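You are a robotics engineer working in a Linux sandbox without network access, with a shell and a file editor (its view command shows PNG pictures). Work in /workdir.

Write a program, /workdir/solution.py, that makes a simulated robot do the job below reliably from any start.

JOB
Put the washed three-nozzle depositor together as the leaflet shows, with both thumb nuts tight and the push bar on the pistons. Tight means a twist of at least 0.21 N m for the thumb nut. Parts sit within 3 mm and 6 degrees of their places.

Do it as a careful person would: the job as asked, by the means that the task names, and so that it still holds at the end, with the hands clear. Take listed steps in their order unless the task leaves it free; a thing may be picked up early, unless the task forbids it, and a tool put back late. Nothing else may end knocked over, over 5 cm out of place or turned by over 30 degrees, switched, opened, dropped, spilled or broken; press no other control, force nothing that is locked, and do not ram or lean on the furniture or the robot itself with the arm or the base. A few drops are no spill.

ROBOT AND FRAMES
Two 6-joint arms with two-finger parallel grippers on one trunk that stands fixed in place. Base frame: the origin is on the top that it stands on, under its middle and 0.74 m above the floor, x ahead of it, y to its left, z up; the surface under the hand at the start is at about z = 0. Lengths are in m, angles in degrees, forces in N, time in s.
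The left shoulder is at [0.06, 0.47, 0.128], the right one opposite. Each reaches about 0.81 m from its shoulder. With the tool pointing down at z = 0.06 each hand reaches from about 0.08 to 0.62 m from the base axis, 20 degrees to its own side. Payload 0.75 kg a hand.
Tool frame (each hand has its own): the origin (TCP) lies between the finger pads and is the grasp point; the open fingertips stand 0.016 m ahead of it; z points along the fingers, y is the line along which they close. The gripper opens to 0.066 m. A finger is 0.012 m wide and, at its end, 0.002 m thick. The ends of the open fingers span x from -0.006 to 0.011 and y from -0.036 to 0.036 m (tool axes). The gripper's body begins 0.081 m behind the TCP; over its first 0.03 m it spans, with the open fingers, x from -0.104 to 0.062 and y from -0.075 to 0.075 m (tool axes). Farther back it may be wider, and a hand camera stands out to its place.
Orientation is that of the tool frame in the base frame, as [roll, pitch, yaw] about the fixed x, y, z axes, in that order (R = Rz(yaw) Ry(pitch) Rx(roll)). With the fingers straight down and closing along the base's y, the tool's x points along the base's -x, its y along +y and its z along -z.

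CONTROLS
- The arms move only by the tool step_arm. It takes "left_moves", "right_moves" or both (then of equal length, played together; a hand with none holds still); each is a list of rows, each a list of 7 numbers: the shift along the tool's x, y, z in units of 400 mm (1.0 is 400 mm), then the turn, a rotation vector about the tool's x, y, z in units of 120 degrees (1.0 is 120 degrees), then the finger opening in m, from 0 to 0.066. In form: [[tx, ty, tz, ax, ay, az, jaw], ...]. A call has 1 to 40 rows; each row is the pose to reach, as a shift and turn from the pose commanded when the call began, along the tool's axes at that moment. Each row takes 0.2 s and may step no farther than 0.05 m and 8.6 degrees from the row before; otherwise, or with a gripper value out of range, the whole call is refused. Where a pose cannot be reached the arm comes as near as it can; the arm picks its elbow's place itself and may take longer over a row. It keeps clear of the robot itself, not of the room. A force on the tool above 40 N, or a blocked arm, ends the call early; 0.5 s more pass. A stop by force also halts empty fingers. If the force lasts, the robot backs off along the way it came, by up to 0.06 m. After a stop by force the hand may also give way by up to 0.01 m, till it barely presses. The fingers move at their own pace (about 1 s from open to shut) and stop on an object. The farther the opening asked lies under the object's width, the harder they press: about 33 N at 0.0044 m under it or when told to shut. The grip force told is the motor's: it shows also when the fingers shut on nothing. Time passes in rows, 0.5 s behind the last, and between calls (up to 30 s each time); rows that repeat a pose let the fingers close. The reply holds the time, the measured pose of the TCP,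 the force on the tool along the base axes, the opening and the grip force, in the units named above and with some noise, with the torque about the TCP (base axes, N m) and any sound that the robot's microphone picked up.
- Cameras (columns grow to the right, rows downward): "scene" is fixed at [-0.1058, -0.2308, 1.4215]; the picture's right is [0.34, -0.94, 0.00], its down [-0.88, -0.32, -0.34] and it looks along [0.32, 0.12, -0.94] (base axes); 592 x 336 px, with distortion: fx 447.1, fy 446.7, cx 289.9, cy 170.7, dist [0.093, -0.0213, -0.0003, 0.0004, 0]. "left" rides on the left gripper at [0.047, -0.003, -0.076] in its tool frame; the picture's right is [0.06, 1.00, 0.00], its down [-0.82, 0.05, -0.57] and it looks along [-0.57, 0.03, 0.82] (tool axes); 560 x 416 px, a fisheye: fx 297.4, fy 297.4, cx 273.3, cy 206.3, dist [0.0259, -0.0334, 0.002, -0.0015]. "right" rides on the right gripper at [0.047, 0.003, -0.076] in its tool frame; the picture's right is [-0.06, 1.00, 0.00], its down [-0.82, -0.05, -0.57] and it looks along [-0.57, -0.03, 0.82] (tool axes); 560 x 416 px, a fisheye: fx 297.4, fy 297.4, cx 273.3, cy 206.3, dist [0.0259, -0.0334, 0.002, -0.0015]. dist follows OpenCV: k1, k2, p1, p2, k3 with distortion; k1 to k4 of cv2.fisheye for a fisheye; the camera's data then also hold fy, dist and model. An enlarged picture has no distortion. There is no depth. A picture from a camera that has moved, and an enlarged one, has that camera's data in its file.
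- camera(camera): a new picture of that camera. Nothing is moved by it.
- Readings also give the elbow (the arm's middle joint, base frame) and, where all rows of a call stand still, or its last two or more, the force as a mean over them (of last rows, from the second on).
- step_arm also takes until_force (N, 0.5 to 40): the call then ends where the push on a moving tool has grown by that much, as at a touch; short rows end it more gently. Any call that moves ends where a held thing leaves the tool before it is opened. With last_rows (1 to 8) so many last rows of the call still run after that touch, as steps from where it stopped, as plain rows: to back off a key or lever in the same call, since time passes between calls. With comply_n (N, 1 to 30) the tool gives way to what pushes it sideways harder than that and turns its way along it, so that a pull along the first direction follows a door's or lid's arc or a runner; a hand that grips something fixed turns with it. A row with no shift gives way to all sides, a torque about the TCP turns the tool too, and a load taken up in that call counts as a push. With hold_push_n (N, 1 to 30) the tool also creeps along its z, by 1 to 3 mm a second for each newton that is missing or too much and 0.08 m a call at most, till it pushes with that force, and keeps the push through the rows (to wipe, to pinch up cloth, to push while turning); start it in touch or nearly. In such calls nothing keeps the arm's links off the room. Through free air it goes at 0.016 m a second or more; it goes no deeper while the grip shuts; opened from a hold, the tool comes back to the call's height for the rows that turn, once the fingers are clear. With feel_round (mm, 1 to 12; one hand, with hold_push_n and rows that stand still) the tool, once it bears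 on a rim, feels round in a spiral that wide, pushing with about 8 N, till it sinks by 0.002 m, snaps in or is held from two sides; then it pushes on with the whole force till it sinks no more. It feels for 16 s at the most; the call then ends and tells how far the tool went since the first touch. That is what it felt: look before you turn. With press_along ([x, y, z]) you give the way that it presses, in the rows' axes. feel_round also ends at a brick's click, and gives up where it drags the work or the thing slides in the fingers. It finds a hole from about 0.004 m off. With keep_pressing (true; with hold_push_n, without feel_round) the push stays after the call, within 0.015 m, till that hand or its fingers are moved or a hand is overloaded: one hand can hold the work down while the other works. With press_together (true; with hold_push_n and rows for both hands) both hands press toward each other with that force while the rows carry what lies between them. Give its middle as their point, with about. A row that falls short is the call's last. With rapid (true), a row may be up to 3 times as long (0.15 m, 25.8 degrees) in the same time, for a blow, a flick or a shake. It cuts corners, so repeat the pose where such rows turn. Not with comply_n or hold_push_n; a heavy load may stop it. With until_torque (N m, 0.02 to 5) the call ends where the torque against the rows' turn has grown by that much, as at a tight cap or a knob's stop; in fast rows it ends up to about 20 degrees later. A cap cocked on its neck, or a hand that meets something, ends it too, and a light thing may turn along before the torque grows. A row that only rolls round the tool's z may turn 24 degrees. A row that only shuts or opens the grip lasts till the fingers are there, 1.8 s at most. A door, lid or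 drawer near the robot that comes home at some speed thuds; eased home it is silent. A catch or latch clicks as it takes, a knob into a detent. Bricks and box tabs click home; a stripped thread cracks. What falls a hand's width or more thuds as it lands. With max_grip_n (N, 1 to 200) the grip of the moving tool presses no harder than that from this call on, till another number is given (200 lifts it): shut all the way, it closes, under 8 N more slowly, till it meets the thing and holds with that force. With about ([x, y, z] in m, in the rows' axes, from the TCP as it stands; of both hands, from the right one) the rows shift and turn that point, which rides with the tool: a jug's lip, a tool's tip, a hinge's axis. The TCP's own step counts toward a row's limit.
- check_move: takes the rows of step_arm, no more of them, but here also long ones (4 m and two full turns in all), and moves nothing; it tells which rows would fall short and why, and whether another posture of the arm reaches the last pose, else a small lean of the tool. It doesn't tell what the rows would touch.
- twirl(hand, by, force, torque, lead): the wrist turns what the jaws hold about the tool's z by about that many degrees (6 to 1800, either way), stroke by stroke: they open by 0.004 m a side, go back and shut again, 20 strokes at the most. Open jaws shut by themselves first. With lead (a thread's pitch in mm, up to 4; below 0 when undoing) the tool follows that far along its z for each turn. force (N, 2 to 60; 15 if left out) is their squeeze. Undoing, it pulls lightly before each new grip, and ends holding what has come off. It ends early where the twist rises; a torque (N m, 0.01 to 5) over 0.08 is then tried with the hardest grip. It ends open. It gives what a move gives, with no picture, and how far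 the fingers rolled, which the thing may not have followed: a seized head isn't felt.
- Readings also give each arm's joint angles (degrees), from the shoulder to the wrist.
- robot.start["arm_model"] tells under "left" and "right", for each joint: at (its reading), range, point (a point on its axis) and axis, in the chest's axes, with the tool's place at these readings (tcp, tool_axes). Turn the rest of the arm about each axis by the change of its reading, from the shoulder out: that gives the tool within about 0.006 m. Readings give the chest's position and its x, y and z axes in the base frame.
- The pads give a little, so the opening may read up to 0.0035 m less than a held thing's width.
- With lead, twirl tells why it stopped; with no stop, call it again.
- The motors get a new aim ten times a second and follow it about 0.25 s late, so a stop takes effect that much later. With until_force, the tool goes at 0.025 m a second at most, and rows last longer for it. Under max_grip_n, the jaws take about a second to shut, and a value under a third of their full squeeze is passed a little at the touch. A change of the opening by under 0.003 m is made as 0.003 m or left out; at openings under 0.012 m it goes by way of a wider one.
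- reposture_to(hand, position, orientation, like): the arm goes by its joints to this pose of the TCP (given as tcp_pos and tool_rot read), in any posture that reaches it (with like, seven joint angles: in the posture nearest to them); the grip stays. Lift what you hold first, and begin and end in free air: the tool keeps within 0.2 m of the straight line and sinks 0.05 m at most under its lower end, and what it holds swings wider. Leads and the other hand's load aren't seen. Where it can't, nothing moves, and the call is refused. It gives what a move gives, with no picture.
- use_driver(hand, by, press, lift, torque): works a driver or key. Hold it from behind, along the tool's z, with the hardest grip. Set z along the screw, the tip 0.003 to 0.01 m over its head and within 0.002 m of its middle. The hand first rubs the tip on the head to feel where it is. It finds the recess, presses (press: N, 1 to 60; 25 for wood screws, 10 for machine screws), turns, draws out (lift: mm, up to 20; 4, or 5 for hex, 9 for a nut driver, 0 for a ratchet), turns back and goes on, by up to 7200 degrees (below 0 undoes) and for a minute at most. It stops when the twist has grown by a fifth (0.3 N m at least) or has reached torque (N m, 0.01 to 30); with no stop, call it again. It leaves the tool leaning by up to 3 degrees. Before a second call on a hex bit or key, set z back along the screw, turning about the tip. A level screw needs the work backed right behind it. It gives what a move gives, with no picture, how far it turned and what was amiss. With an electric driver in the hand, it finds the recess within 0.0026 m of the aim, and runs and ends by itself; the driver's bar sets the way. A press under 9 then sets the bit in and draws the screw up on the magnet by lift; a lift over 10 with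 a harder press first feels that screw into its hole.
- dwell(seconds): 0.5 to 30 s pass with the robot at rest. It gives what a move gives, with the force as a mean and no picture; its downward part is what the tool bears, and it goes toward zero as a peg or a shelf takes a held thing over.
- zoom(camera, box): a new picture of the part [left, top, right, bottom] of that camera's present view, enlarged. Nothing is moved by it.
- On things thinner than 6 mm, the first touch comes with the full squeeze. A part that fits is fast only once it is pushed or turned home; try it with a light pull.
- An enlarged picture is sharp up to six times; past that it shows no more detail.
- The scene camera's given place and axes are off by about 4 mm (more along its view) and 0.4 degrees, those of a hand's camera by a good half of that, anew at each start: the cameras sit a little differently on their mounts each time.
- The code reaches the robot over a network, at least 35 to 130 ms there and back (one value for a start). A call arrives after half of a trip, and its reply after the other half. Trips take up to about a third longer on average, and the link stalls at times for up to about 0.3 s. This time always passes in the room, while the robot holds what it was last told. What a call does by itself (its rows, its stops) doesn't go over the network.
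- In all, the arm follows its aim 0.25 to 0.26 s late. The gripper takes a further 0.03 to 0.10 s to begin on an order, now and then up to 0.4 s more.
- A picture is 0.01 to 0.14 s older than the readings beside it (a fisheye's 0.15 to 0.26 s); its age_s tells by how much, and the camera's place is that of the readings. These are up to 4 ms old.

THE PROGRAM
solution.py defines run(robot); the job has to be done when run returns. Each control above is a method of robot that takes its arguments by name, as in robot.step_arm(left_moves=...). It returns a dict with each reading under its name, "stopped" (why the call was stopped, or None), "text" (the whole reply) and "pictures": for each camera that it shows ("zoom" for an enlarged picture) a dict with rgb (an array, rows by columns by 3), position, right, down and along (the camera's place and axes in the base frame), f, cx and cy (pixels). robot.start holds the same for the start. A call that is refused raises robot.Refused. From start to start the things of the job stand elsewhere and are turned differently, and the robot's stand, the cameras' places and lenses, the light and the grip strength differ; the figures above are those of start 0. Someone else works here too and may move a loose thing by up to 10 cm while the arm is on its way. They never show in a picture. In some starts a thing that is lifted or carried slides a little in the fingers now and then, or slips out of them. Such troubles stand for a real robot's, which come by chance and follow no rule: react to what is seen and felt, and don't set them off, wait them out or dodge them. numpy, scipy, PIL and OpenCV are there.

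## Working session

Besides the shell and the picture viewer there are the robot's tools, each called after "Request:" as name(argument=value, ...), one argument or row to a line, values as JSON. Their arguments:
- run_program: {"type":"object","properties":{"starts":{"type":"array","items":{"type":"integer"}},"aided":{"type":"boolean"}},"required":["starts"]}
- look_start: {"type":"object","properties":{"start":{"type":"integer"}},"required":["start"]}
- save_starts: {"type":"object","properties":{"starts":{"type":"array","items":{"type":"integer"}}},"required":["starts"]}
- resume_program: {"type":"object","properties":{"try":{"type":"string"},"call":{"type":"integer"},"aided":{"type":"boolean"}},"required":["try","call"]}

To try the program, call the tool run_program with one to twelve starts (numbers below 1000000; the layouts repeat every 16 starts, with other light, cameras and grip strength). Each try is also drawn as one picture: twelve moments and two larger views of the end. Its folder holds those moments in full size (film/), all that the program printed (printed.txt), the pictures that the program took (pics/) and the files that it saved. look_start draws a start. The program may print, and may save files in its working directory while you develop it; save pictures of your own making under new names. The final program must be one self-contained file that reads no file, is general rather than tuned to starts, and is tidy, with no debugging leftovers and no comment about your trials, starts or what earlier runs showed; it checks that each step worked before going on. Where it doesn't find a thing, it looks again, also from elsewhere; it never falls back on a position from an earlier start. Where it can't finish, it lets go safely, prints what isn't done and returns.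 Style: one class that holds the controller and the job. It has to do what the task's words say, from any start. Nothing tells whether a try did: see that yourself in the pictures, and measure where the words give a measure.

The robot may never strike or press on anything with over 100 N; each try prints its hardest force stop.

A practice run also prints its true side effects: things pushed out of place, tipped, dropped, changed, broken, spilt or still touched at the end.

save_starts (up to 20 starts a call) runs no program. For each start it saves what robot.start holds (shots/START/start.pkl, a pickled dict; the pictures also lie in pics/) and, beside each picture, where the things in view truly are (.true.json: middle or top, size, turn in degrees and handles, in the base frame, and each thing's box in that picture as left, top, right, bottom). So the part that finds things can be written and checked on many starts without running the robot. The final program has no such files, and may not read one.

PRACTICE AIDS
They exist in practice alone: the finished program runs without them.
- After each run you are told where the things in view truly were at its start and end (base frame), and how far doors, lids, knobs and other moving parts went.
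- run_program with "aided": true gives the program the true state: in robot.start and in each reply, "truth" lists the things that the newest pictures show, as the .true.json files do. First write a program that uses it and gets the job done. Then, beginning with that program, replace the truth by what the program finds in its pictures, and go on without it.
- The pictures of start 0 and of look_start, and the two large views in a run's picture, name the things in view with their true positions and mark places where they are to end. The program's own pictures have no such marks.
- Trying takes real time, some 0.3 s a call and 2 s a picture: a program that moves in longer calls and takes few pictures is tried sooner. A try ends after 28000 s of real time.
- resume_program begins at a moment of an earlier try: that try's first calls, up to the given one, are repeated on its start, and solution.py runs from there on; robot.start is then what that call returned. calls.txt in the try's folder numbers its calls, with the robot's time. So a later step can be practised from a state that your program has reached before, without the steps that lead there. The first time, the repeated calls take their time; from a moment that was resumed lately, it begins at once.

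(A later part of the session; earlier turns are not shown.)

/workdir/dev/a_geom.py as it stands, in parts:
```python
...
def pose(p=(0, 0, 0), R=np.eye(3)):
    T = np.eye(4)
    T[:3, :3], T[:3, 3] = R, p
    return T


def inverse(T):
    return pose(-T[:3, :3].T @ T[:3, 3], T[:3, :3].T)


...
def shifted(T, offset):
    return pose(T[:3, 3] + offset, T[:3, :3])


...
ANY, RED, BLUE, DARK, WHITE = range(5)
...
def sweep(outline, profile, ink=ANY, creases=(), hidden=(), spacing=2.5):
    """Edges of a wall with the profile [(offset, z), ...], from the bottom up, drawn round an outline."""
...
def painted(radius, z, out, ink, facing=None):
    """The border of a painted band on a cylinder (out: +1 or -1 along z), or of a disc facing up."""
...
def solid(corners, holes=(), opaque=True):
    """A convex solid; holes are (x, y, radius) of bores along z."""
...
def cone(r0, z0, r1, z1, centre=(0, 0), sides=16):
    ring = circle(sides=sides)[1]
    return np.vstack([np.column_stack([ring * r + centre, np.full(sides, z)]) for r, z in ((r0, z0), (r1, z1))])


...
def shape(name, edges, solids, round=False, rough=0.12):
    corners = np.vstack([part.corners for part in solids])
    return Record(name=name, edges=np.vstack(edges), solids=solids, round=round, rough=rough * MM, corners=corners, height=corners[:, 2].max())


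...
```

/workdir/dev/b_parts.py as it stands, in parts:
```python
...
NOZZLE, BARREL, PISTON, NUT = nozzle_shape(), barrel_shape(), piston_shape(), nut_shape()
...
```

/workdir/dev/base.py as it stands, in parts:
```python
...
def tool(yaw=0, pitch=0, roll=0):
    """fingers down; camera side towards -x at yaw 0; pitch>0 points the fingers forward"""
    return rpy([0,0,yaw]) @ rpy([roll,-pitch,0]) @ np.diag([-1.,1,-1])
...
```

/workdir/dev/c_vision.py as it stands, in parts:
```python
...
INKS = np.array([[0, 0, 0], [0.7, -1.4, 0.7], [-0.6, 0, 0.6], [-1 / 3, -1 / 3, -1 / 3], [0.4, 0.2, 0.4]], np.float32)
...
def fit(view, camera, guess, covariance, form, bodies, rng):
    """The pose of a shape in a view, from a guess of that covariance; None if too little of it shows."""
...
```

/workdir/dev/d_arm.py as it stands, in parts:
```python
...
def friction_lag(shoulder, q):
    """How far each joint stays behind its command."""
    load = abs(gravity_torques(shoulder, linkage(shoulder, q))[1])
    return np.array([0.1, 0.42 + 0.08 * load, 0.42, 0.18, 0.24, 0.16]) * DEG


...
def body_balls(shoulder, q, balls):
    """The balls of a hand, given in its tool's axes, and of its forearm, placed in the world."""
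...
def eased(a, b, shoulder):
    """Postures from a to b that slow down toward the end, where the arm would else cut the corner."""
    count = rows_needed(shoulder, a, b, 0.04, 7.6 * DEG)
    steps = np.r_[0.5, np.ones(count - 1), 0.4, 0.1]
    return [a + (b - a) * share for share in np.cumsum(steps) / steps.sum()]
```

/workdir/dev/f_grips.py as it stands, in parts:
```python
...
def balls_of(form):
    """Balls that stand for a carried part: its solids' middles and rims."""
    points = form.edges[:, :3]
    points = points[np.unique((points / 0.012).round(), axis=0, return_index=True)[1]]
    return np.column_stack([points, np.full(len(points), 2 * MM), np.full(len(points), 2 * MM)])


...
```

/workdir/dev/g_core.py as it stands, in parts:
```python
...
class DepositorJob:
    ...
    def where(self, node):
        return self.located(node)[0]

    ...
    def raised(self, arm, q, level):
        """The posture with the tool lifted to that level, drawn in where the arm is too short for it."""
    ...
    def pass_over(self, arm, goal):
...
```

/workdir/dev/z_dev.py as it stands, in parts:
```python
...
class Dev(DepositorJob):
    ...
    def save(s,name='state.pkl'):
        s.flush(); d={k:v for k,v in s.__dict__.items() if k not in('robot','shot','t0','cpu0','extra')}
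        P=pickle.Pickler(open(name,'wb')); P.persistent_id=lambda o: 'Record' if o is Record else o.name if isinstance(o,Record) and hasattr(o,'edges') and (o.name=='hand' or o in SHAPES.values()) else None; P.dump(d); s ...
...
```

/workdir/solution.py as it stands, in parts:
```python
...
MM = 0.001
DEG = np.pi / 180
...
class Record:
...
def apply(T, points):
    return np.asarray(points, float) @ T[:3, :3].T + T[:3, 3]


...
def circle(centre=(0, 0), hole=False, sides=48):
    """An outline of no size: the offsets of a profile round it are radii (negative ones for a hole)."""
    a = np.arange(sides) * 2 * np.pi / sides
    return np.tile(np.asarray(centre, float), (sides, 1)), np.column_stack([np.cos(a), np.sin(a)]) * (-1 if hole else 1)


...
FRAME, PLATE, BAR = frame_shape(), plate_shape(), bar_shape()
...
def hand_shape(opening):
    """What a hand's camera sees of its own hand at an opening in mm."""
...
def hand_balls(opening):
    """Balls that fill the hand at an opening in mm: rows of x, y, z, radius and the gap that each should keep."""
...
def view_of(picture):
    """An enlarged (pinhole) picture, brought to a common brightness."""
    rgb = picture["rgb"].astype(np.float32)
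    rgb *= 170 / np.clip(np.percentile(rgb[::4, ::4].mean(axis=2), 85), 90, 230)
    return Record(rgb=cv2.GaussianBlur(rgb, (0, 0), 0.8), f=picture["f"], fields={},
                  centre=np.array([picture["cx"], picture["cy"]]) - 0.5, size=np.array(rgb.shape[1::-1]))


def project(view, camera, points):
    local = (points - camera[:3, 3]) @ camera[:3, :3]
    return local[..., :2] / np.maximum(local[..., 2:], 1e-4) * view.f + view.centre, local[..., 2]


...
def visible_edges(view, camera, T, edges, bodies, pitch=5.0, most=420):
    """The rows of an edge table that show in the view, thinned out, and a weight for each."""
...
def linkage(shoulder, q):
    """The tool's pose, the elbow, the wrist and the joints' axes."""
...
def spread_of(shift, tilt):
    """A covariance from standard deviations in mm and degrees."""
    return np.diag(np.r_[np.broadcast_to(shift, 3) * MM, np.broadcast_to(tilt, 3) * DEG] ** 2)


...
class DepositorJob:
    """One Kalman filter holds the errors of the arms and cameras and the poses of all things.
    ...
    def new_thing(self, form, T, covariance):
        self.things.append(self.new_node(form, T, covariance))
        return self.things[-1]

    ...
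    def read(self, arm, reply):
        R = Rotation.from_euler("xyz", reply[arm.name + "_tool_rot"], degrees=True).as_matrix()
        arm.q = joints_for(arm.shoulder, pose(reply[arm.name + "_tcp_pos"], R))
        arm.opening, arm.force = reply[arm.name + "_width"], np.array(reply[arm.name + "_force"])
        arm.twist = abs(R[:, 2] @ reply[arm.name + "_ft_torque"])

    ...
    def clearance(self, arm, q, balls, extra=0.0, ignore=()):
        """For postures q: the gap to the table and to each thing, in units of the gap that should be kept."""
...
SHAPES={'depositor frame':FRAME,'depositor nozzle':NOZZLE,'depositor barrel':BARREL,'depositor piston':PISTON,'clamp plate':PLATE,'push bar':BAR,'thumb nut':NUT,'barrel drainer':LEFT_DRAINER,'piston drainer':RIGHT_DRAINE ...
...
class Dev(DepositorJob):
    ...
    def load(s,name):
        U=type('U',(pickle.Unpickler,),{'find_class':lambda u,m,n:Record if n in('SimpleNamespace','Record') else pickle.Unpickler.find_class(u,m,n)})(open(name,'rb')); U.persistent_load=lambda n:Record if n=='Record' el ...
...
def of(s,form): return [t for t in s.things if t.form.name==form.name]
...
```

View /workdir/runs/026_start15/film.png

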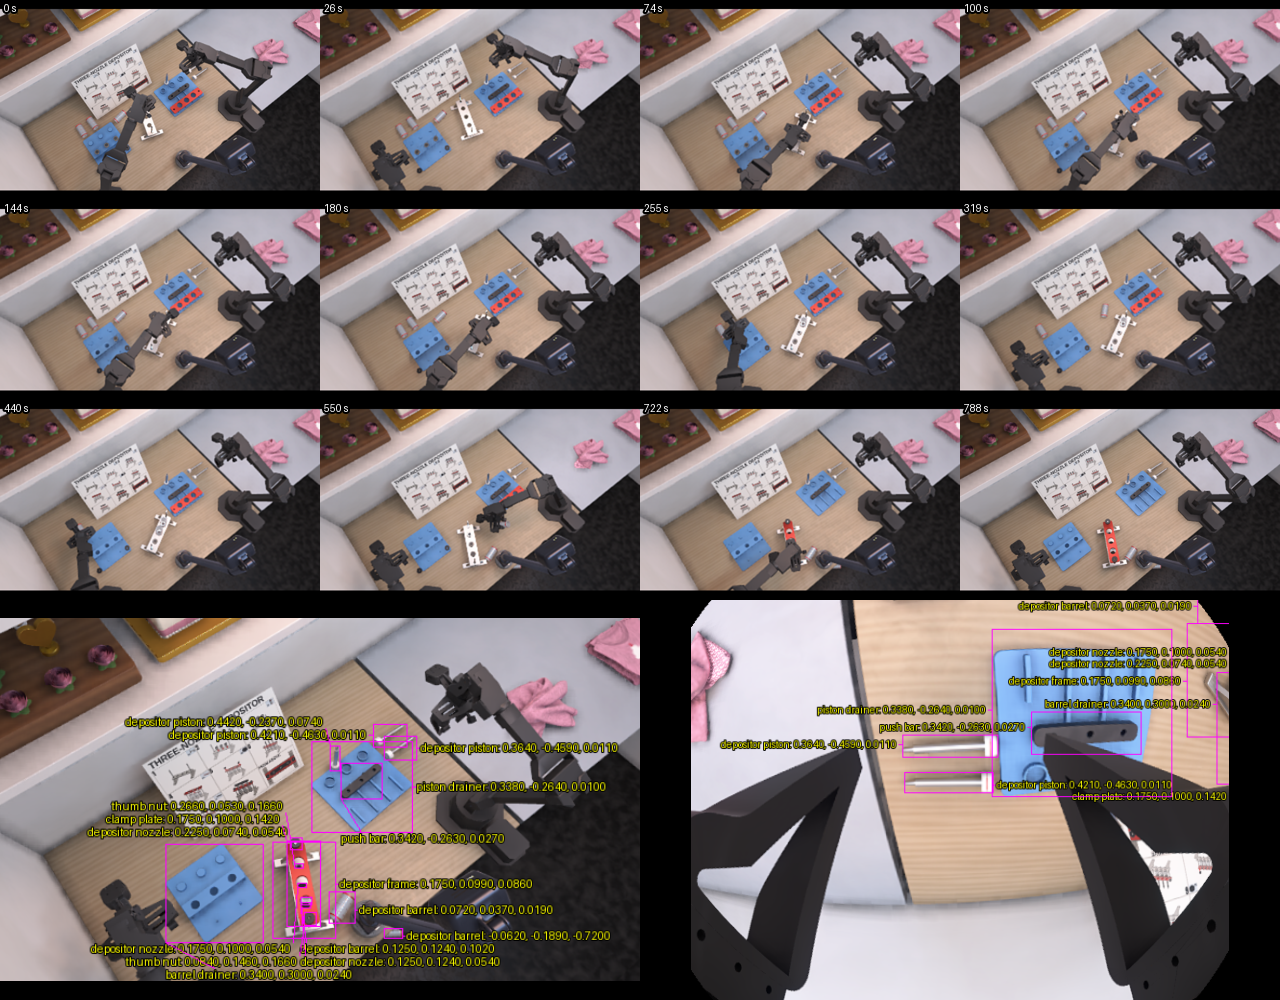

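```bash
cd /workdir && grep -v '^  view' runs/026_start15/log.txt | cut -c1-380 | sed 's/true \[/T[/; s/  */ /g' | head -48
```

```text
[32 t42 r40 c3] saved step1.pkl
[32 t42 r42 c5] PICK frame left tilt -15 z 56 cost 0.00 from [325.03 22.69 -0.19] 0 to [195. 25. -0.] TABLE -68
[43 t58 r55 c5] picked True 0.0577
[59 t81 r88 c6] frame est [200.23 25.44 85.82] tilt 0.1 yaw -61.7 T[0.201, 0.023, 0.086] tilt 0 yaw -62.0 awk [0.62]
[59 t81 r89 c6] saved step2.pkl
[59 t81 r90 c8] PICK nozzle left tilt 15 z 38 cost 0.75 from [327.93 362.1 17.96] 0 to [226.87 -23.89 32.39] 
[66 t92 r100 c8] picked True 0.0283
(1.7 -0.5 31.9|3) (-0.5 -1.0 28.1|2) (-0.7 -0.5 24.6|5) (-1.0 -0.7 21.5|4) (-0.4 -1.1 18.1|4) (-0.9 -1.0 14.8|5) (-0.7 -1.3 11.0|4) (-0.8 -1.4 6.5|4) (-0.3 -0.9 4.5|6) (-0.5 -0.8 1.1|9) (0.4 -0.6 0.7|17) [88 t117 r132 c8] lowered 0.7 elbow 76
[92 t122 r136 c8] SEAT True nozzle est [226.58 -24.63 54.31] tilt 0.2 yaw -61.9 T[0.227, -0.027, 0.054] tilt 0 yaw 132.0
[92 t122 r138 c9] PICK nozzle left tilt 0 z 38 cost 0.30 from [327.86 300.42 17.97] 0 to [200.23 24.78 32.31] 
[101 t136 r149 c10] picked True 0.0283
(0.3 1.3 32.0|0) (-0.2 -0.4 30.8|2) (-1.1 -1.8 26.5|1) (0.7 -1.4 24.7|5) (-0.3 -0.7 21.6|3) (-0.6 -0.8 18.0|4) (-0.7 -0.9 14.3|4) (-0.8 -0.6 10.0|5) (-0.1 -0.8 5.6|5) (0.1 -0.7 2.5|4) (0.1 -0.5 0.7|10) (0.4 -0.5 0.4|17) [121 t157 r175 c10] lowered 0.4 elbow 83
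[125 t162 r180 c10] SEAT True nozzle est [200.1 25.08 54.24] tilt 0.1 yaw -61.8 T[0.2, 0.023, 0.054] tilt 0 yaw -151.0
[125 t162 r181 c11] PICK nozzle left tilt 15 z 38 cost 0.40 from [327.93 238.77 18.01] 0 to [173.64 74.41 32.2 ] 
[132 t174 r191 c11] picked True 0.0283
(0.9 0.6 31.5|5) (-0.1 0.1 28.0|4) (-0.4 -0.2 24.7|5) (-0.0 -0.3 20.5|4) (-0.4 -0.4 16.8|4) (0.6 -0.6 12.5|5) (-0.3 -0.3 9.3|5) (-0.1 -0.4 5.9|5) (-0.5 -0.5 2.5|4) (-0.4 -0.4 0.6|9) (-0.5 -0.3 0.1|14) [152 t195 r217 c12] lowered 0.1 elbow 83
[156 t199 r223 c12] SEAT True nozzle est [173.7 74.92 54.24] tilt 0.0 yaw -61.9 T[0.174, 0.073, 0.054] tilt 0 yaw -167.0
[156 t199 r223 c12] saved step3.pkl
[156 t199 r224 c13] PICK barrel right tilt 30 z 64 cost 0.50 from [429.64 178.14 18.82] 90 to [226.51 -23.85 62.25] 
[164 t218 r239 c13] picked True 0.0389
(0.5 -0.1 17.5|5) (-0.3 0.4 13.1|5) (-0.3 0.6 13.0|9) (-1.0 0.4 12.7|21) [179 t237 r260 c14] lowered 12.7 elbow 67
 [180] step_arm: the right tool went since the first touch: [0.0, -0.0025, -0.0145] | stopped in row 3 (right hand): it sank and bears again, or is held from two sides; the commanded pose is now the measured one
 ['the right tool went since the first touch: [0.0, -0.0025, -0.0145]', 'stopped in row 3 (right hand): it sank and bears again, or is held from two sides; the commanded pose is now the measured one']
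[184 t245 r273 c14] SEAT True barrel est [226.38 -25.71 102.19] tilt 0.3 yaw -61.9 T[0.226, -0.027, 0.102] tilt 0 yaw -2.0
[184 t245 r274 c15] PICK barrel left tilt 60 z 64 cost 1.03 from [544.79 296.53 18.27] 90 to [199.92 23.85 62.46] 
[192 t262 r286 c15] picked True 0.0378
[196 t270 r297 c15] SETBACK Setback("the barrel or its place can't be made out")
(-27.2 0.6 0.1|5) (-19.8 1.4 0.2|6) (-13.9 -1.1 -1.0|5) (-9.6 1.4 0.6|4) (-6.1 -0.6 -0.1|5) (-3.3 -1.7 0.2|5) (-3.3 -1.2 -0.8|7) (-3.0 -0.8 -1.9|9) (-1.2 0.0 -1.2|7) (-0.8 0.3 -1.2|9) [208 t293 r325 c22] lowered 0.8 elbow 95
[217 t312 r340 c24] PICK barrel left tilt 60 z 48 cost 1.18 from [404.25 -31.27 17.97] 90 to [199.43 24.39 63.02] 
[225 t330 r353 c24] picked True 0.0378
 [227] step_arm: stopped in row 5 (left hand): the held thing left the tool; the commanded pose is now the measured one
[227 t334 r357 c24] SETBACK Setback('the barrel slipped out of the hand')
[235 t346 r368 c26] PICK barrel left tilt 45 z 48 cost 1.21 from [396. 37.36 19.56] 90 to [199.87 23.96 62.85] 
[243 t358 r379 c26] picked True 0.0389
(-1.6 1.1 14.9|6) (0.8 -0.4 10.6|4) (0.9 -0.2 6.8|4) (0.9 -0.0 3.7|5) (0.9 -0.4 0.8|7) (1.1 -0.5 0.6|10) [257 t376 r402 c26] lowered 0.6 elbow 106
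[261 t381 r408 c27] SEAT False barrel est [198.71 22.86 102.42] tilt 0.2 yaw -61.9 T[0.201, 0.023, 0.102] tilt 180 yaw 60.0
[261 t381 r408 c27] SETBACK Setback("the barrel doesn't show in its place")
[268 t394 r421 c28] PICK barrel left tilt 0 z 64 cost 0.00 from [201. 23. 62.] 0 to [199.81 23.49 61.9 ] 
[279 t414 r436 c29] picked True 0.0378
(-0.2 0.3 15.3|5) (0.2 1.0 13.2|5) (-0.2 0.8 9.5|5) (-0.1 0.7 6.4|5) (-0.2 0.7 2.4|5) (0.9 0.3 -0.1|7) (1.8 0.2 -0.2|16) [296 t430 r457 c29] lowered -0.2 elbow 84
[300 t434 r463 c30] SEAT True barrel est [200.16 23.08 101.96] tilt 0.1 yaw -61.9 T[0.201, 0.023, 0.102] tilt 180 yaw 58.0
[300 t434 r464 c30] PICK barrel left tilt 60 z 48 cost 1.59 from [543.43 367.82 17.64] 90 to [173.81 72.56 62.05] 
[310 t450 r477 c30] picked True 0.0378
[314 t460 r503 c31] SETBACK Setback("the barrel or its place can't be made out")
 [316] step_arm: left hand out of reach, approached as far as the arm can: row 7 (row 7: the arm would meet the robot's body; short by 0.005 m and 3.0 degrees)
 [317] step_arm: left hand out of reach, approached as far as the arm can: row 1 (row 1: the arm would meet the robot's body; short by 0.003 m and 3.0 degrees)
(-89.0 -30.7 178.5|27) [318] step_arm: left hand out of reach, approached as far as the arm can: row 1 (row 1: the arm would meet the robot's body; short by 0.003 m and 3.0 degrees)
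(-88.7 -30.5 178.4|28) [319] step_arm: left hand out of reach, approached as far as the arm can: row 1 (row 1: the arm would meet the robot's body; short by 0.004 m and 3.0 degrees)
```

```bash
cd /workdir && grep '^  view' runs/026_start15/log.txt | awk '$2>=186 && $2<=316' | cut -c1-200; cat dev/v.py
```

```text
  view 188 left f770 barrel d:0.96(0.4,0.1) barrel:0.66(1.7,0.2)
  view 196 left f519 piston d:0.79(0.8,0.1) frame:0.93(1.3,0.1) barrel:0.30(0.0,0.0)
  view 213 left f382 frame:0.75(2.6,0.3) piston d:0.66(0.6,0.2) clamp pl:0.73(0.9,0.1) hand:0.97(0.1,0.0) piston:0.63(0.3,0.1) push bar:0.43(0.3,0.0) barrel:0.57(1.1,0.4)
  view 217 right f381 frame:0.64(3.2,0.4) piston d:0.71(3.7,0.3) clamp pl:0.76(0.8,0.1) barrel d:0.82(1.6,0.1) hand:0.90(0.0,0.0) push bar:0.56(0.2,0.0) thumb nu:0.65(0.4,0.0) barrel:0.48(0.7,0.1)
  view 221 left f741 piston d:0.63(1.3,0.1) barrel:0.63(1.6,0.0)
  view 232 left f378 frame:0.73(0.8,0.1) piston d:0.66(1.0,0.2) clamp pl:0.84(0.3,0.0) hand:0.95(0.1,0.0) piston:0.61(0.3,0.0) push bar:0.49(0.1,0.0) barrel:0.59(0.7,0.5)
  view 235 left f381 frame:0.57(2.2,0.3) piston d:0.61(2.5,0.5) clamp pl:0.64(0.4,0.0) barrel d:0.69(2.6,0.2) hand:0.96(0.1,0.0) piston:0.67(0.4,0.1) push bar:0.38(0.2,0.0) barrel:0.60(0.9,0.0)
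  view 238 left f768 piston d:0.72(1.9,0.2) barrel:0.57(1.3,0.1)
  view 247 left f504 frame:0.72(0.9,0.4) barrel:0.51(1.4,0.4)
  view 250 left f506 frame:0.72(0.6,0.2) barrel:0.51(0.0,0.0)
  view 261 left f645 frame:0.83(2.5,0.4) barrel:0.36(0.0,0.0)
  view 264 left f378 frame:0.68(1.1,0.3) clamp pl:0.81(0.9,0.1) piston d:0.66(0.5,0.0) barrel d:0.71(1.0,0.0) hand:0.95(0.0,0.0) push bar:0.54(0.2,0.0) thumb nu:0.83(0.6,0.0) barrel:0.27(0.0,0.0)
  view 268 right f380 frame:0.63(0.9,0.2) clamp pl:0.74(0.7,0.0) piston d:0.91(0.2,0.0) barrel d:0.65(1.2,0.1) hand:0.85(0.0,0.0) push bar:0.44(0.3,0.0) thumb nu:0.80(0.1,0.0) barrel:0.24(0.0,0.0)
  view 272 left f724 frame:0.75(1.5,0.2) barrel:0.53(10.2,8.2)
  view 283 left f534 piston d:0.69(0.2,0.0) frame:0.86(0.3,0.0) barrel:0.49(10.1,8.0)
  view 287 left f475 piston d:0.85(0.3,0.0) frame:0.82(1.1,0.1) barrel:0.46(0.5,0.1)
  view 300 left f583 frame:0.75(1.3,0.2) barrel:0.38(0.5,0.2)
  view 303 left f768 barrel d:0.95(1.3,0.1) barrel:0.63(1.9,0.0)
  view 314 left f423 piston d:0.76(2.4,0.3) frame:0.18(0.0,0.0) barrel:0.41(2.9,1.9)
# python3 dev/v.py RUN n1,n2,.. [cols] [size] [raw]
import sys,cv2,glob,pickle,numpy as np
run=glob.glob(f'/workdir/runs/{sys.argv[1]}*')[0]; cols=int(sys.argv[3]) if len(sys.argv)>3 else 3; size=int(sys.argv[4]) if len(sys.argv)>4 else 420
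ns=sorted(int(f[-8:-4]) for f in glob.glob(run+'/v/*.jpg'))
a=sys.argv[2]; ns=ns if a=='all' else ns[int(a):] if a[0]=='-' else [n for n in ns if int(a.split(':')[0])<=n<=int(a.split(':')[1])] if ':' in a else [int(x) for x in a.split(',')]
ims=[]
for n in ns:
    im=cv2.imdecode(pickle.load(open(f'{run}/v/{n:04d}.pkl','rb'))['jpg'],1) if len(sys.argv)>5 else cv2.imread(f'{run}/v/{n:04d}.jpg')
    im=cv2.resize(im,(size,size),interpolation=cv2.INTER_AREA); cv2.putText(im,str(n),(4,16),0,0.6,(0,255,255),2); ims.append(im)
ims+=[0*ims[0]]*(-len(ims)%cols)
cv2.imwrite('/workdir/pics/s.png',np.vstack([np.hstack(ims[i:i+cols]) for i in range(0,len(ims),cols)]))
```

```bash
cd /workdir && python3 dev/v.py 026_start15 188,196,261,272,303,314 3 460
```

```text
(no output)
```

View /workdir/pics/s.png

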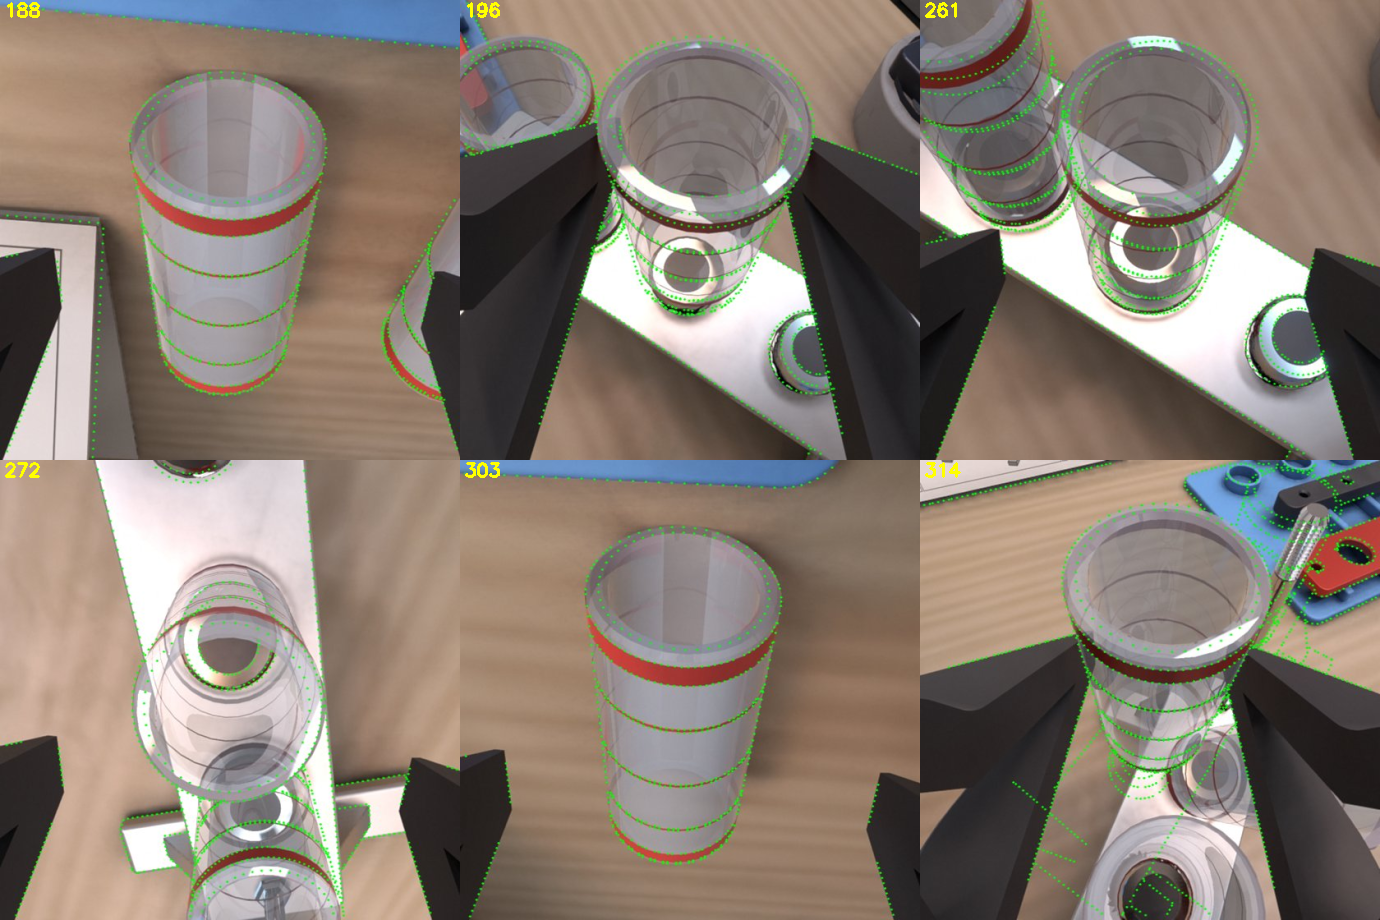

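```bash
cd /workdir && cat > dev/off.py <<'E'
# exec this: the built solution as a library, with helpers for saved runs
import os,pickle,glob,sys,json
os.chdir('/tmp'); exec(open('/workdir/solution.py').read())
BYNAME={f.name:f for f in SHAPES.values()}
def run_dir(r): return glob.glob(f'/workdir/runs/{r}*')[0]
def recs(r):
    f=open(run_dir(r)+'/rec.pkl','rb'); out=[]
    try:
        while 1: out.append(pickle.load(f))
    except EOFError: return out
def shot(r,n):
    d=pickle.load(open(f'{run_dir(r)}/v/{n:04d}.pkl','rb')); d['rgb']=cv2.imdecode(d['jpg'],1)[...,::-1].copy()
    d['items']=[(T,BYNAME.get(n) or hand_shape(round(d['opening']/MM))) for T,n in d['items']]; d['view']=view_of(d); return d
def shots(r): return sorted(int(f[-8:-4]) for f in glob.glob(run_dir(r)+'/v/*.pkl'))
def job_at(d,st=0):
    s=DepositorJob(Record(start=pickle.load(open(f'/workdir/shots/{st}/start.pkl','rb'))))
    for T,f in d['items']:
        if f.name!='hand': s.new_thing(f,T,spread_of(1,1))
    s.frame=of(s,FRAME)[0]; arm=getattr(s,d['hand']); arm.errors=d['errors']; arm.q=d['q']; arm.camera.pose=d['mount']; return s,arm
def sheet(ims,cols=3,size=420,name='s'):
    ims=[cv2.resize(np.ascontiguousarray(im[...,::-1]),(size,size),interpolation=cv2.INTER_AREA) for im in ims]; ims+=[0*ims[0]]*(-len(ims)%cols)
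    cv2.imwrite(f'/workdir/pics/{name}.png',np.vstack([np.hstack(ims[i:i+cols]) for i in range(0,len(ims),cols)]))
def overlay(d,items,color=(0,255,0),im=None,cam=None):
    im=d['rgb'].copy() if im is None else im; cam=d['cam'] if cam is None else cam; bodies=[(T,f.solids) for T,f in items]
    for T,f in items:
        for x,y in project(d['view'],cam,apply(T,f.edges[visible_edges(d['view'],cam,T,f.edges,bodies,pitch=6,most=500),:3]))[0]: cv2.circle(im,(int(x*16),int(y*16)),14,color,-1,cv2.LINE_AA,4)
    return im
E
cat > /tmp/a.py <<'E'
exec(open('/workdir/dev/off.py').read())
r='026_start15'
for x in recs(r):
    if 309<=x['n']<=319: print(x['n'],x['arm'],x['q']/DEG,(x['aim']-x['q'])/DEG,x['F'],linkage(np.array([.06,.47,.128]),x['q']).tool[:3,3]*1e3,linkage(np.array([.06,.47,.128]),x['q']).tool[:3,2])
for n in (300,303,314):
    d=shot(r,n); print(n,[(t['centre'],t['yaw']) for t in d['truth'] if 'frame' in t['name']])
d=shot(r,314); s,arm=job_at(d); print([t.form.name for t in s.things]); print(s.clearance(arm,arm.q,hand_balls(40)))
E
python3 /tmp/a.py; sed -n '311,313p' runs/026_start15/calls.txt | cut -c1-300; ls runs/026_start15/film
```

```text
309 left [-15.59  13.44 119.16  20.62  20.05 -32.34] [ 0.38  0.78 -0.02  0.1  -0.73  0.13] [-9.5  3.9  4.4] [493.9 374.   28.3] [ 0.49 -0.01 -0.87]
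310 left [-15.7   13.46 119.12  20.67  19.85 -32.56] [ 0.48  0.76  0.02  0.05 -0.53  0.35] [-7.5  2.5  4.7] [494.5 372.8  28.7] [ 0.49 -0.01 -0.87]
311 left [-16.17   9.26 116.14  15.15  27.17 -26.79] [ 0.38 -1.61  0.09 -0.49 -0.1   0.69] [  1.5   0.4 -10. ] [495.  368.7  65.7] [ 0.48 -0.02 -0.87]
312 left [-97.2    1.17 125.7   76.38  55.45  62.95] [-0.12 -1.01  0.87 -1.48 -0.58  2.62] [  0.3 -14.2   3.1] [172.   79.3 147.6] [ 0.75 -0.44 -0.5 ]
315 left [-97.61  -1.81 122.08  70.05  57.35  74.04] [ 0.23 -2.15 -0.54  0.87  0.42 -1.36] [ -1.3  -5.5 -10.6] [167.4  78.5 174.5] [ 0.74 -0.42 -0.52]
316 left [-93.88   7.86 105.58  47.49  51.82  55.78] [  9.15  28.14 -31.24 -53.03 -13.27 -47.43] [ 0.6  8.6 28.1] [145.4  16.3 151. ] [ 0.55 -0.39 -0.73]
317 left [-93.9    7.84 105.62  47.48  51.62  55.38] [  9.17  25.78 -34.9  -52.59  -7.2  -47.6 ] [ 0.7  6.9 27.8] [144.9  15.9 150.9] [ 0.55 -0.4  -0.73]
318 left [-93.87   7.86 105.63  47.4   51.54  55.38] [  18.89   44.59  -49.47 -101.51  -41.03  -89.39] [-0.1  7.  28.4] [144.8  15.8 150.6] [ 0.55 -0.4  -0.73]
319 left [-93.87   7.87 105.65  47.42  51.52  55.35] [ 15.67  79.59 -94.34   8.14 -16.52  69.59] [-0.3  6.3 29.1] [144.8  15.8 150.4] [ 0.55 -0.4  -0.73]
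300 [([0.2, 0.024, 0.086], -62.0)]
303 [([0.2, 0.024, 0.086], -62.0)]
314 [([0.121, 0.093, 0.086], -50.0)]
['frame', 'nozzle', 'barrel', 'piston', 'nozzle', 'piston', 'nozzle', 'barrel', 'piston', 'clamp plate', 'push bar', 'thumb nut', 'thumb nut', 'barrel drainer', 'piston drainer', 'leaflet', 'barrel']
[12.45  2.5  -1.38  2.5  -0.14  2.5   2.5   2.5   2.5   2.5   2.5   2.5   2.5   2.5   2.5   2.5   2.5   2.5   2.5 ]
311 451.6 s step_arm
312 458.5 s step_arm
313 459.6 s dwell
00_0s.png
01_26s.png
02_74s.png
03_100s.png
04_144s.png
05_180s.png
06_255s.png
07_319s.png
08_440s.png
09_550s.png
10_722s.png
11_788s.png
```

```bash
cd /workdir && cat > /tmp/a.py <<'E'
exec(open('/workdir/dev/off.py').read())
r='026_start15'; R={x['n']:x for x in recs(r)}
d=shot(r,314); s,arm=job_at(d); 
held=min(of(s,BARREL),key=lambda t:np.linalg.norm(t.pose[:3,3]-s.where(arm)[:3,3])); held.pose=inverse(s.where(arm))@held.pose; held.parent=arm; arm.held=held
arm.q=R[311]['q']; arm.opening=.038; arm.jaw=0
def play(arm,path,**k):
    balls=hand_balls(38); load=balls_of(arm.held.form); balls=np.vstack([balls, np.column_stack([apply(arm.held.pose, load[:, :3]), load[:, 3:]])])
    for q in path[::2]+path[-1:]: print(linkage(arm.shoulder,q).tool[:3,3]*1e3,s.clearance(arm,q,balls).min(), s.clearance(arm,q,balls).argmin())
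s.play=play; s.pass_over(arm,R[312]['aim'])
E
python3 /tmp/a.py
```

```text
[498.17 369.02  81.85] 2.4999999999999996 1
[501.85 369.17 148.51] 2.4999999999999996 1
[495.71 368.83 196.55] 2.4999999999999996 1
[491.42 361.16 198.51] 2.4999999999999996 1
[476.11 331.69 193.16] 2.4999999999999996 1
[459.35 303.96 188.79] 2.4999999999999996 1
[441.3  277.86 185.38] 2.4999999999999996 1
[422.08 253.28 182.91] 2.4999999999999996 1
[401.75 230.11 181.36] 2.4999999999999996 1
[380.33 208.26 180.69] 2.4999999999999996 1
[357.78 187.67 180.86] 2.4999999999999996 1
[334.04 168.3  181.83] 2.4999999999999996 1
[309.01 150.18 183.54] 2.4999999999999996 1
[282.59 133.38 185.95] 1.9181778737631285 2
[254.69 118.03 188.98] 2.039529998408852 2
[225.22 104.31 192.57] 2.4999999999999996 1
[194.12  92.46 196.66] 2.4999999999999996 1
[171.39  85.43 199.77] 2.4999999999999996 1
[169.96  84.16 186.5 ] 2.4999999999999996 1
[169.79  84.76 148.25] -0.45748490530677877 2
[169.73  84.97 145.5 ] -0.41267167826688445 2
```

```bash
cd /workdir && cat > /tmp/a.py <<'E'
exec(open('/workdir/dev/off.py').read())
r='026_start15'; R={x['n']:x for x in recs(r)}
d=shot(r,314); s,arm=job_at(d); 
held=min(of(s,BARREL),key=lambda t:np.linalg.norm(t.pose[:3,3]-s.where(arm)[:3,3])); held.pose=inverse(s.where(arm))@held.pose; held.parent=arm; arm.held=held
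arm.q=R[311]['q']; goal=R[312]['aim']-friction_lag(arm.shoulder,R[312]['aim'])*np.sign(R[312]['aim']-R[312]['q'])
balls=hand_balls(38); load=balls_of(arm.held.form); balls=np.vstack([balls, np.column_stack([apply(arm.held.pose, load[:, :3]), load[:, 3:]])])
for level in (0,.1,.15,.2):
    c=[arm.q, s.raised(arm, arm.q, level), s.raised(arm, goal, level), goal]
    path=[q for a, b in zip(c, c[1:]) if np.abs(b - a).max() > 0 for q in eased(a, b, arm.shoulder)]
    print(level,len(path),s.clearance(arm,np.array(path),balls).min(axis=1))
print(inverse(s.where(s.frame))@s.where(arm))
E
python3 /tmp/a.py; grep -n -i -A3 'moved\|someone' runs/026_start15/printed.txt | head; ls runs/026_start15
```

```text
0 31 [ 2.5   2.5   2.5   2.5   2.5   2.5   2.5   2.5   2.5   2.5   2.5   2.5   2.5   2.5   2.5   2.5   2.5   1.81 -0.27 -1.61 -3.2  -1.77 -2.18 -0.48 -1.04 -0.79  1.13  1.84  0.73 -0.34 -0.76]
0.1 34 [ 2.5   2.5   2.5   2.5   2.5   2.5   2.5   2.5   2.5   2.5   2.5   2.5   2.5   2.5   2.5   2.5   2.5   2.5   2.5   2.5   2.23  0.07 -1.26 -3.49 -1.61 -2.29 -0.65 -0.06 -0.53  1.11  2.03  0.77 -0.33
 -0.76]
0.15 38 [ 2.5   2.5   2.5   2.5   2.5   2.5   2.5   2.5   2.5   2.5   2.5   2.5   2.5   2.5   2.5   2.5   2.5   2.5   2.5   2.5   2.5   2.5   1.47 -0.43 -2.32 -2.4  -1.12 -1.33  0.67  1.31  1.29  2.5   0.86
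 -0.29 -0.74 -0.75 -0.76 -0.76]
0.2 40 [ 2.5   2.5   2.5   2.5   2.5   2.5   2.5   2.5   2.5   2.5   2.5   2.5   2.5   2.5   2.5   2.5   2.5   2.5   2.5   2.5   2.5   2.5   2.5   2.5   2.5   2.5   1.85  2.27  1.98  2.5   2.5   2.5   2.5
  2.5   2.5   2.5   2.5  -0.67 -0.79 -0.76]
[[-0.43 -0.87  0.25 -0.16]
 [-0.75  0.5   0.43  0.42]
 [-0.49 -0.   -0.87  0.07]
 [ 0.    0.    0.    1.  ]]
calls.txt
film
film.png
log.txt
pics
printed.txt
rec.pkl
solution.py
step1.pkl
step2.pkl
step3.pkl
step4.pkl
step5.pkl
step6.pkl
step7.pkl
step8.pkl
v
```

```bash
cd /workdir
cat > /tmp/a.py <<'E'
exec(open('/workdir/dev/off.py').read())
import inspect
rng=np.random.default_rng(0)
data=[]
for r,lim in (('026_start15',316),('026_start2',222),('013',999),('014',999)):
    for n in shots(r):
        if n>lim: break
        try: d=shot(r,n)
        except Exception as e: continue
        if d['f']<430: continue
        for k,(T,f) in enumerate(d['items']):
            if f is BARREL:
                at,z=project(d['view'],d['cam'],apply(T,Z*.04))
                if 0<z<.2 and (abs(at-280)<170).all(): data.append((r,n,d,k))
print(len(data))
def make(ink,rings=True,mouth=17.4):
    edges = [sweep(circle(), [(19.2, 0), (20, 0.8), (20, 79.2), (19.2, 80)]), painted(mouth, 0, 1, ANY, -Z), painted(mouth, 80, 1, ANY, Z)]
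    for low, high in ((1.8, 6.8), (19.5, 20.5), (39.5, 40.5), (59.5, 60.5), (73.2, 78.2)):
        if rings or high-low>2: edges += [painted(20, low, -1, ink), painted(20, high, 1, ink)]
    return shape("barrel", edges, BARREL.solids, round=True)
def test(form,name):
    out=[]
    for r,n,d,k in data:
        T=d['items'][k][0]; bodies=[(A,f.solids) for j,(A,f) in enumerate(d['items']) if j!=k]; d['view'].fields={}
        row=[]
        for off in ((0,0,0),(0,0,.014),(.02,.01,0)):
            x=fit(d['view'],d['cam'],shifted(T,off),spread_of(1.2,1),form,bodies,rng); row.append(x.support if x else np.nan)
        out.append(row)
    out=np.array(out); print(name,'true',np.nanpercentile(out[:,0],[0,5,15,50]),'up',np.nanpercentile(out[:,1],[50,90,100]),'side',np.nanpercentile(out[:,2],[50,90,100]),[data[i][:2] for i in np.argsort(out[:,0])[:4]])
test(make(RED),'red')
for mix in ([0.2,-1.2,0.2],[0.4,-1.4,0.3],[0,-1.,0]):
    INKS[WHITE]=mix; test(make(WHITE),str(mix))
INKS[WHITE]=[0.2,-1.2,0.2]
test(make(WHITE,False),'norings')
for m in (15.5,16.5): test(make(WHITE,True,m),f'mouth{m}')
E
python3 /tmp/a.py; grep -n WHITE dev/[a-j]_*.py
```

```text
37
red true [0.27 0.34 0.39 0.47] up [0.21 0.26 0.41] side [0.08 0.16 0.29] [('026_start15', 196), ('026_start15', 261), ('026_start15', 196), ('026_start15', 300)]
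[0.2, -1.2, 0.2] true [0.32 0.47 0.51 0.62] up [0.29 0.4  0.46] side [0.1  0.21 0.31] [('026_start15', 160), ('026_start15', 272), ('014', 63), ('026_start2', 159)]
[0.4, -1.4, 0.3] true [0.32 0.47 0.5  0.61] up [0.28 0.41 0.45] side [0.09 0.22 0.3 ] [('026_start15', 160), ('026_start15', 272), ('014', 63), ('026_start2', 159)]
[0, -1.0, 0] true [0.34 0.49 0.53 0.63] up [0.29 0.42 0.46] side [0.1  0.2  0.33] [('026_start15', 160), ('014', 63), ('026_start15', 184), ('026_start2', 159)]
norings true [0.38 0.5  0.54 0.64] up [0.29 0.36 0.43] side [0.1  0.22 0.3 ] [('026_start15', 160), ('026_start15', 184), ('026_start15', 272), ('026_start15', 261)]
mouth15.5 true [0.51 0.52 0.61 0.67] up [0.3  0.42 0.5 ] side [0.09 0.21 0.3 ] [('026_start15', 272), ('026_start15', 160), ('026_start15', 184), ('026_start15', 168)]
mouth16.5 true [0.44 0.49 0.52 0.63] up [0.31 0.44 0.57] side [0.09 0.22 0.31] [('026_start15', 272), ('026_start15', 184), ('026_start15', 173), ('026_start15', 196)]
dev/a_geom.py:99:ANY, RED, BLUE, DARK, WHITE = range(5)
```

```bash
cd /workdir && python3 - <<'E'
s=open('/tmp/a.py').read()
s=s[:s.index("test(make(RED),'red')")]
s+='''
INKS[WHITE]=[0.1,-1.1,0.1]
def make2(rs):
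    edges = [sweep(circle(), [(19.2, 0), (20, 0.8), (20, 79.2), (19.2, 80)])]
    for r,dz in rs: edges+=[painted(r, dz, 1, ANY, -Z), painted(r, 80-dz, 1, ANY, Z)]
    for low, high in ((1.8, 6.8), (19.5, 20.5), (39.5, 40.5), (59.5, 60.5), (73.2, 78.2)):
        edges += [painted(20, low, -1, WHITE), painted(20, high, 1, WHITE)]
    return shape("barrel", edges, [solid(cone(20, 0, 20, 80), [(0, 0, 17)])], round=True)
for rs in ([(15.5,0)],[(15.5,1)],[(15.5,2)],[(15.2,1)],[(15.9,0)],[(15.5,1.5),(17.4,0)],[(15.5,1),(16.5,0)]): test(make2(rs),str(rs))
'''
open('/tmp/a.py','w').write(s)
E
python3 /tmp/a.py | cut -c1-110
```

```text
37
[(15.5, 0)] true [0.5  0.54 0.61 0.67] up [0.31 0.42 0.46] side [0.09 0.21 0.29] [('026_start15', 272), ('026_
[(15.5, 1)] true [0.51 0.55 0.58 0.66] up [0.32 0.43 0.5 ] side [0.11 0.22 0.28] [('026_start15', 160), ('026_
[(15.5, 2)] true [0.46 0.51 0.53 0.63] up [0.32 0.46 0.51] side [0.1  0.2  0.26] [('026_start15', 160), ('026_
[(15.2, 1)] true [0.44 0.48 0.53 0.64] up [0.31 0.43 0.49] side [0.1  0.23 0.27] [('026_start15', 160), ('026_
[(15.9, 0)] true [0.4  0.49 0.55 0.63] up [0.31 0.43 0.52] side [0.1  0.22 0.33] [('026_start15', 160), ('014'
[(15.5, 1.5), (17.4, 0)] true [0.32 0.39 0.45 0.56] up [0.28 0.4  0.47] side [0.11 0.2  0.27] [('026_start15',
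[(15.5, 1), (16.5, 0)] true [0.34 0.49 0.52 0.62] up [0.29 0.42 0.53] side [0.1  0.2  0.24] [('026_start15', 2
```

```bash
cd /workdir && cat > /tmp/a.py <<'E'
exec(open('/workdir/dev/off.py').read())
r='026_start15'; R={x['n']:x for x in recs(r)}
sh=np.array([.06,.47,.128])
c,sz=body_balls(sh,R[317]['q'],hand_balls(38)); d=np.linalg.norm(c[:,:2],axis=1)-sz[:,0]
for k in np.argsort(d)[:6]: print(c[k]*1e3,sz[k]*1e3,d[k]*1e3)
E
python3 /tmp/a.py; python3 -c "
from PIL import Image
im=Image.open('/workdir/runs/026_start15/film/09_550s.png'); print(im.size); im.resize((1184,672)).save('/workdir/pics/s.png')"
```

```text
[ -9.86  37.95 190.18] [22.    7.73] 17.2131464232481
[ 13.42  40.51 198.14] [22.    7.31] 20.67698423360672
[ -9.22  48.69 184.85] [22.    7.73] 27.550937513778308
[ 14.06  51.25 192.82] [22.    7.31] 31.139411238073755
[ 43.65  46.93 214.7 ] [22.    7.17] 42.08537867771007
[ 44.29  57.66 209.38] [22.    7.17] 50.70409126466591
(640, 400)
```

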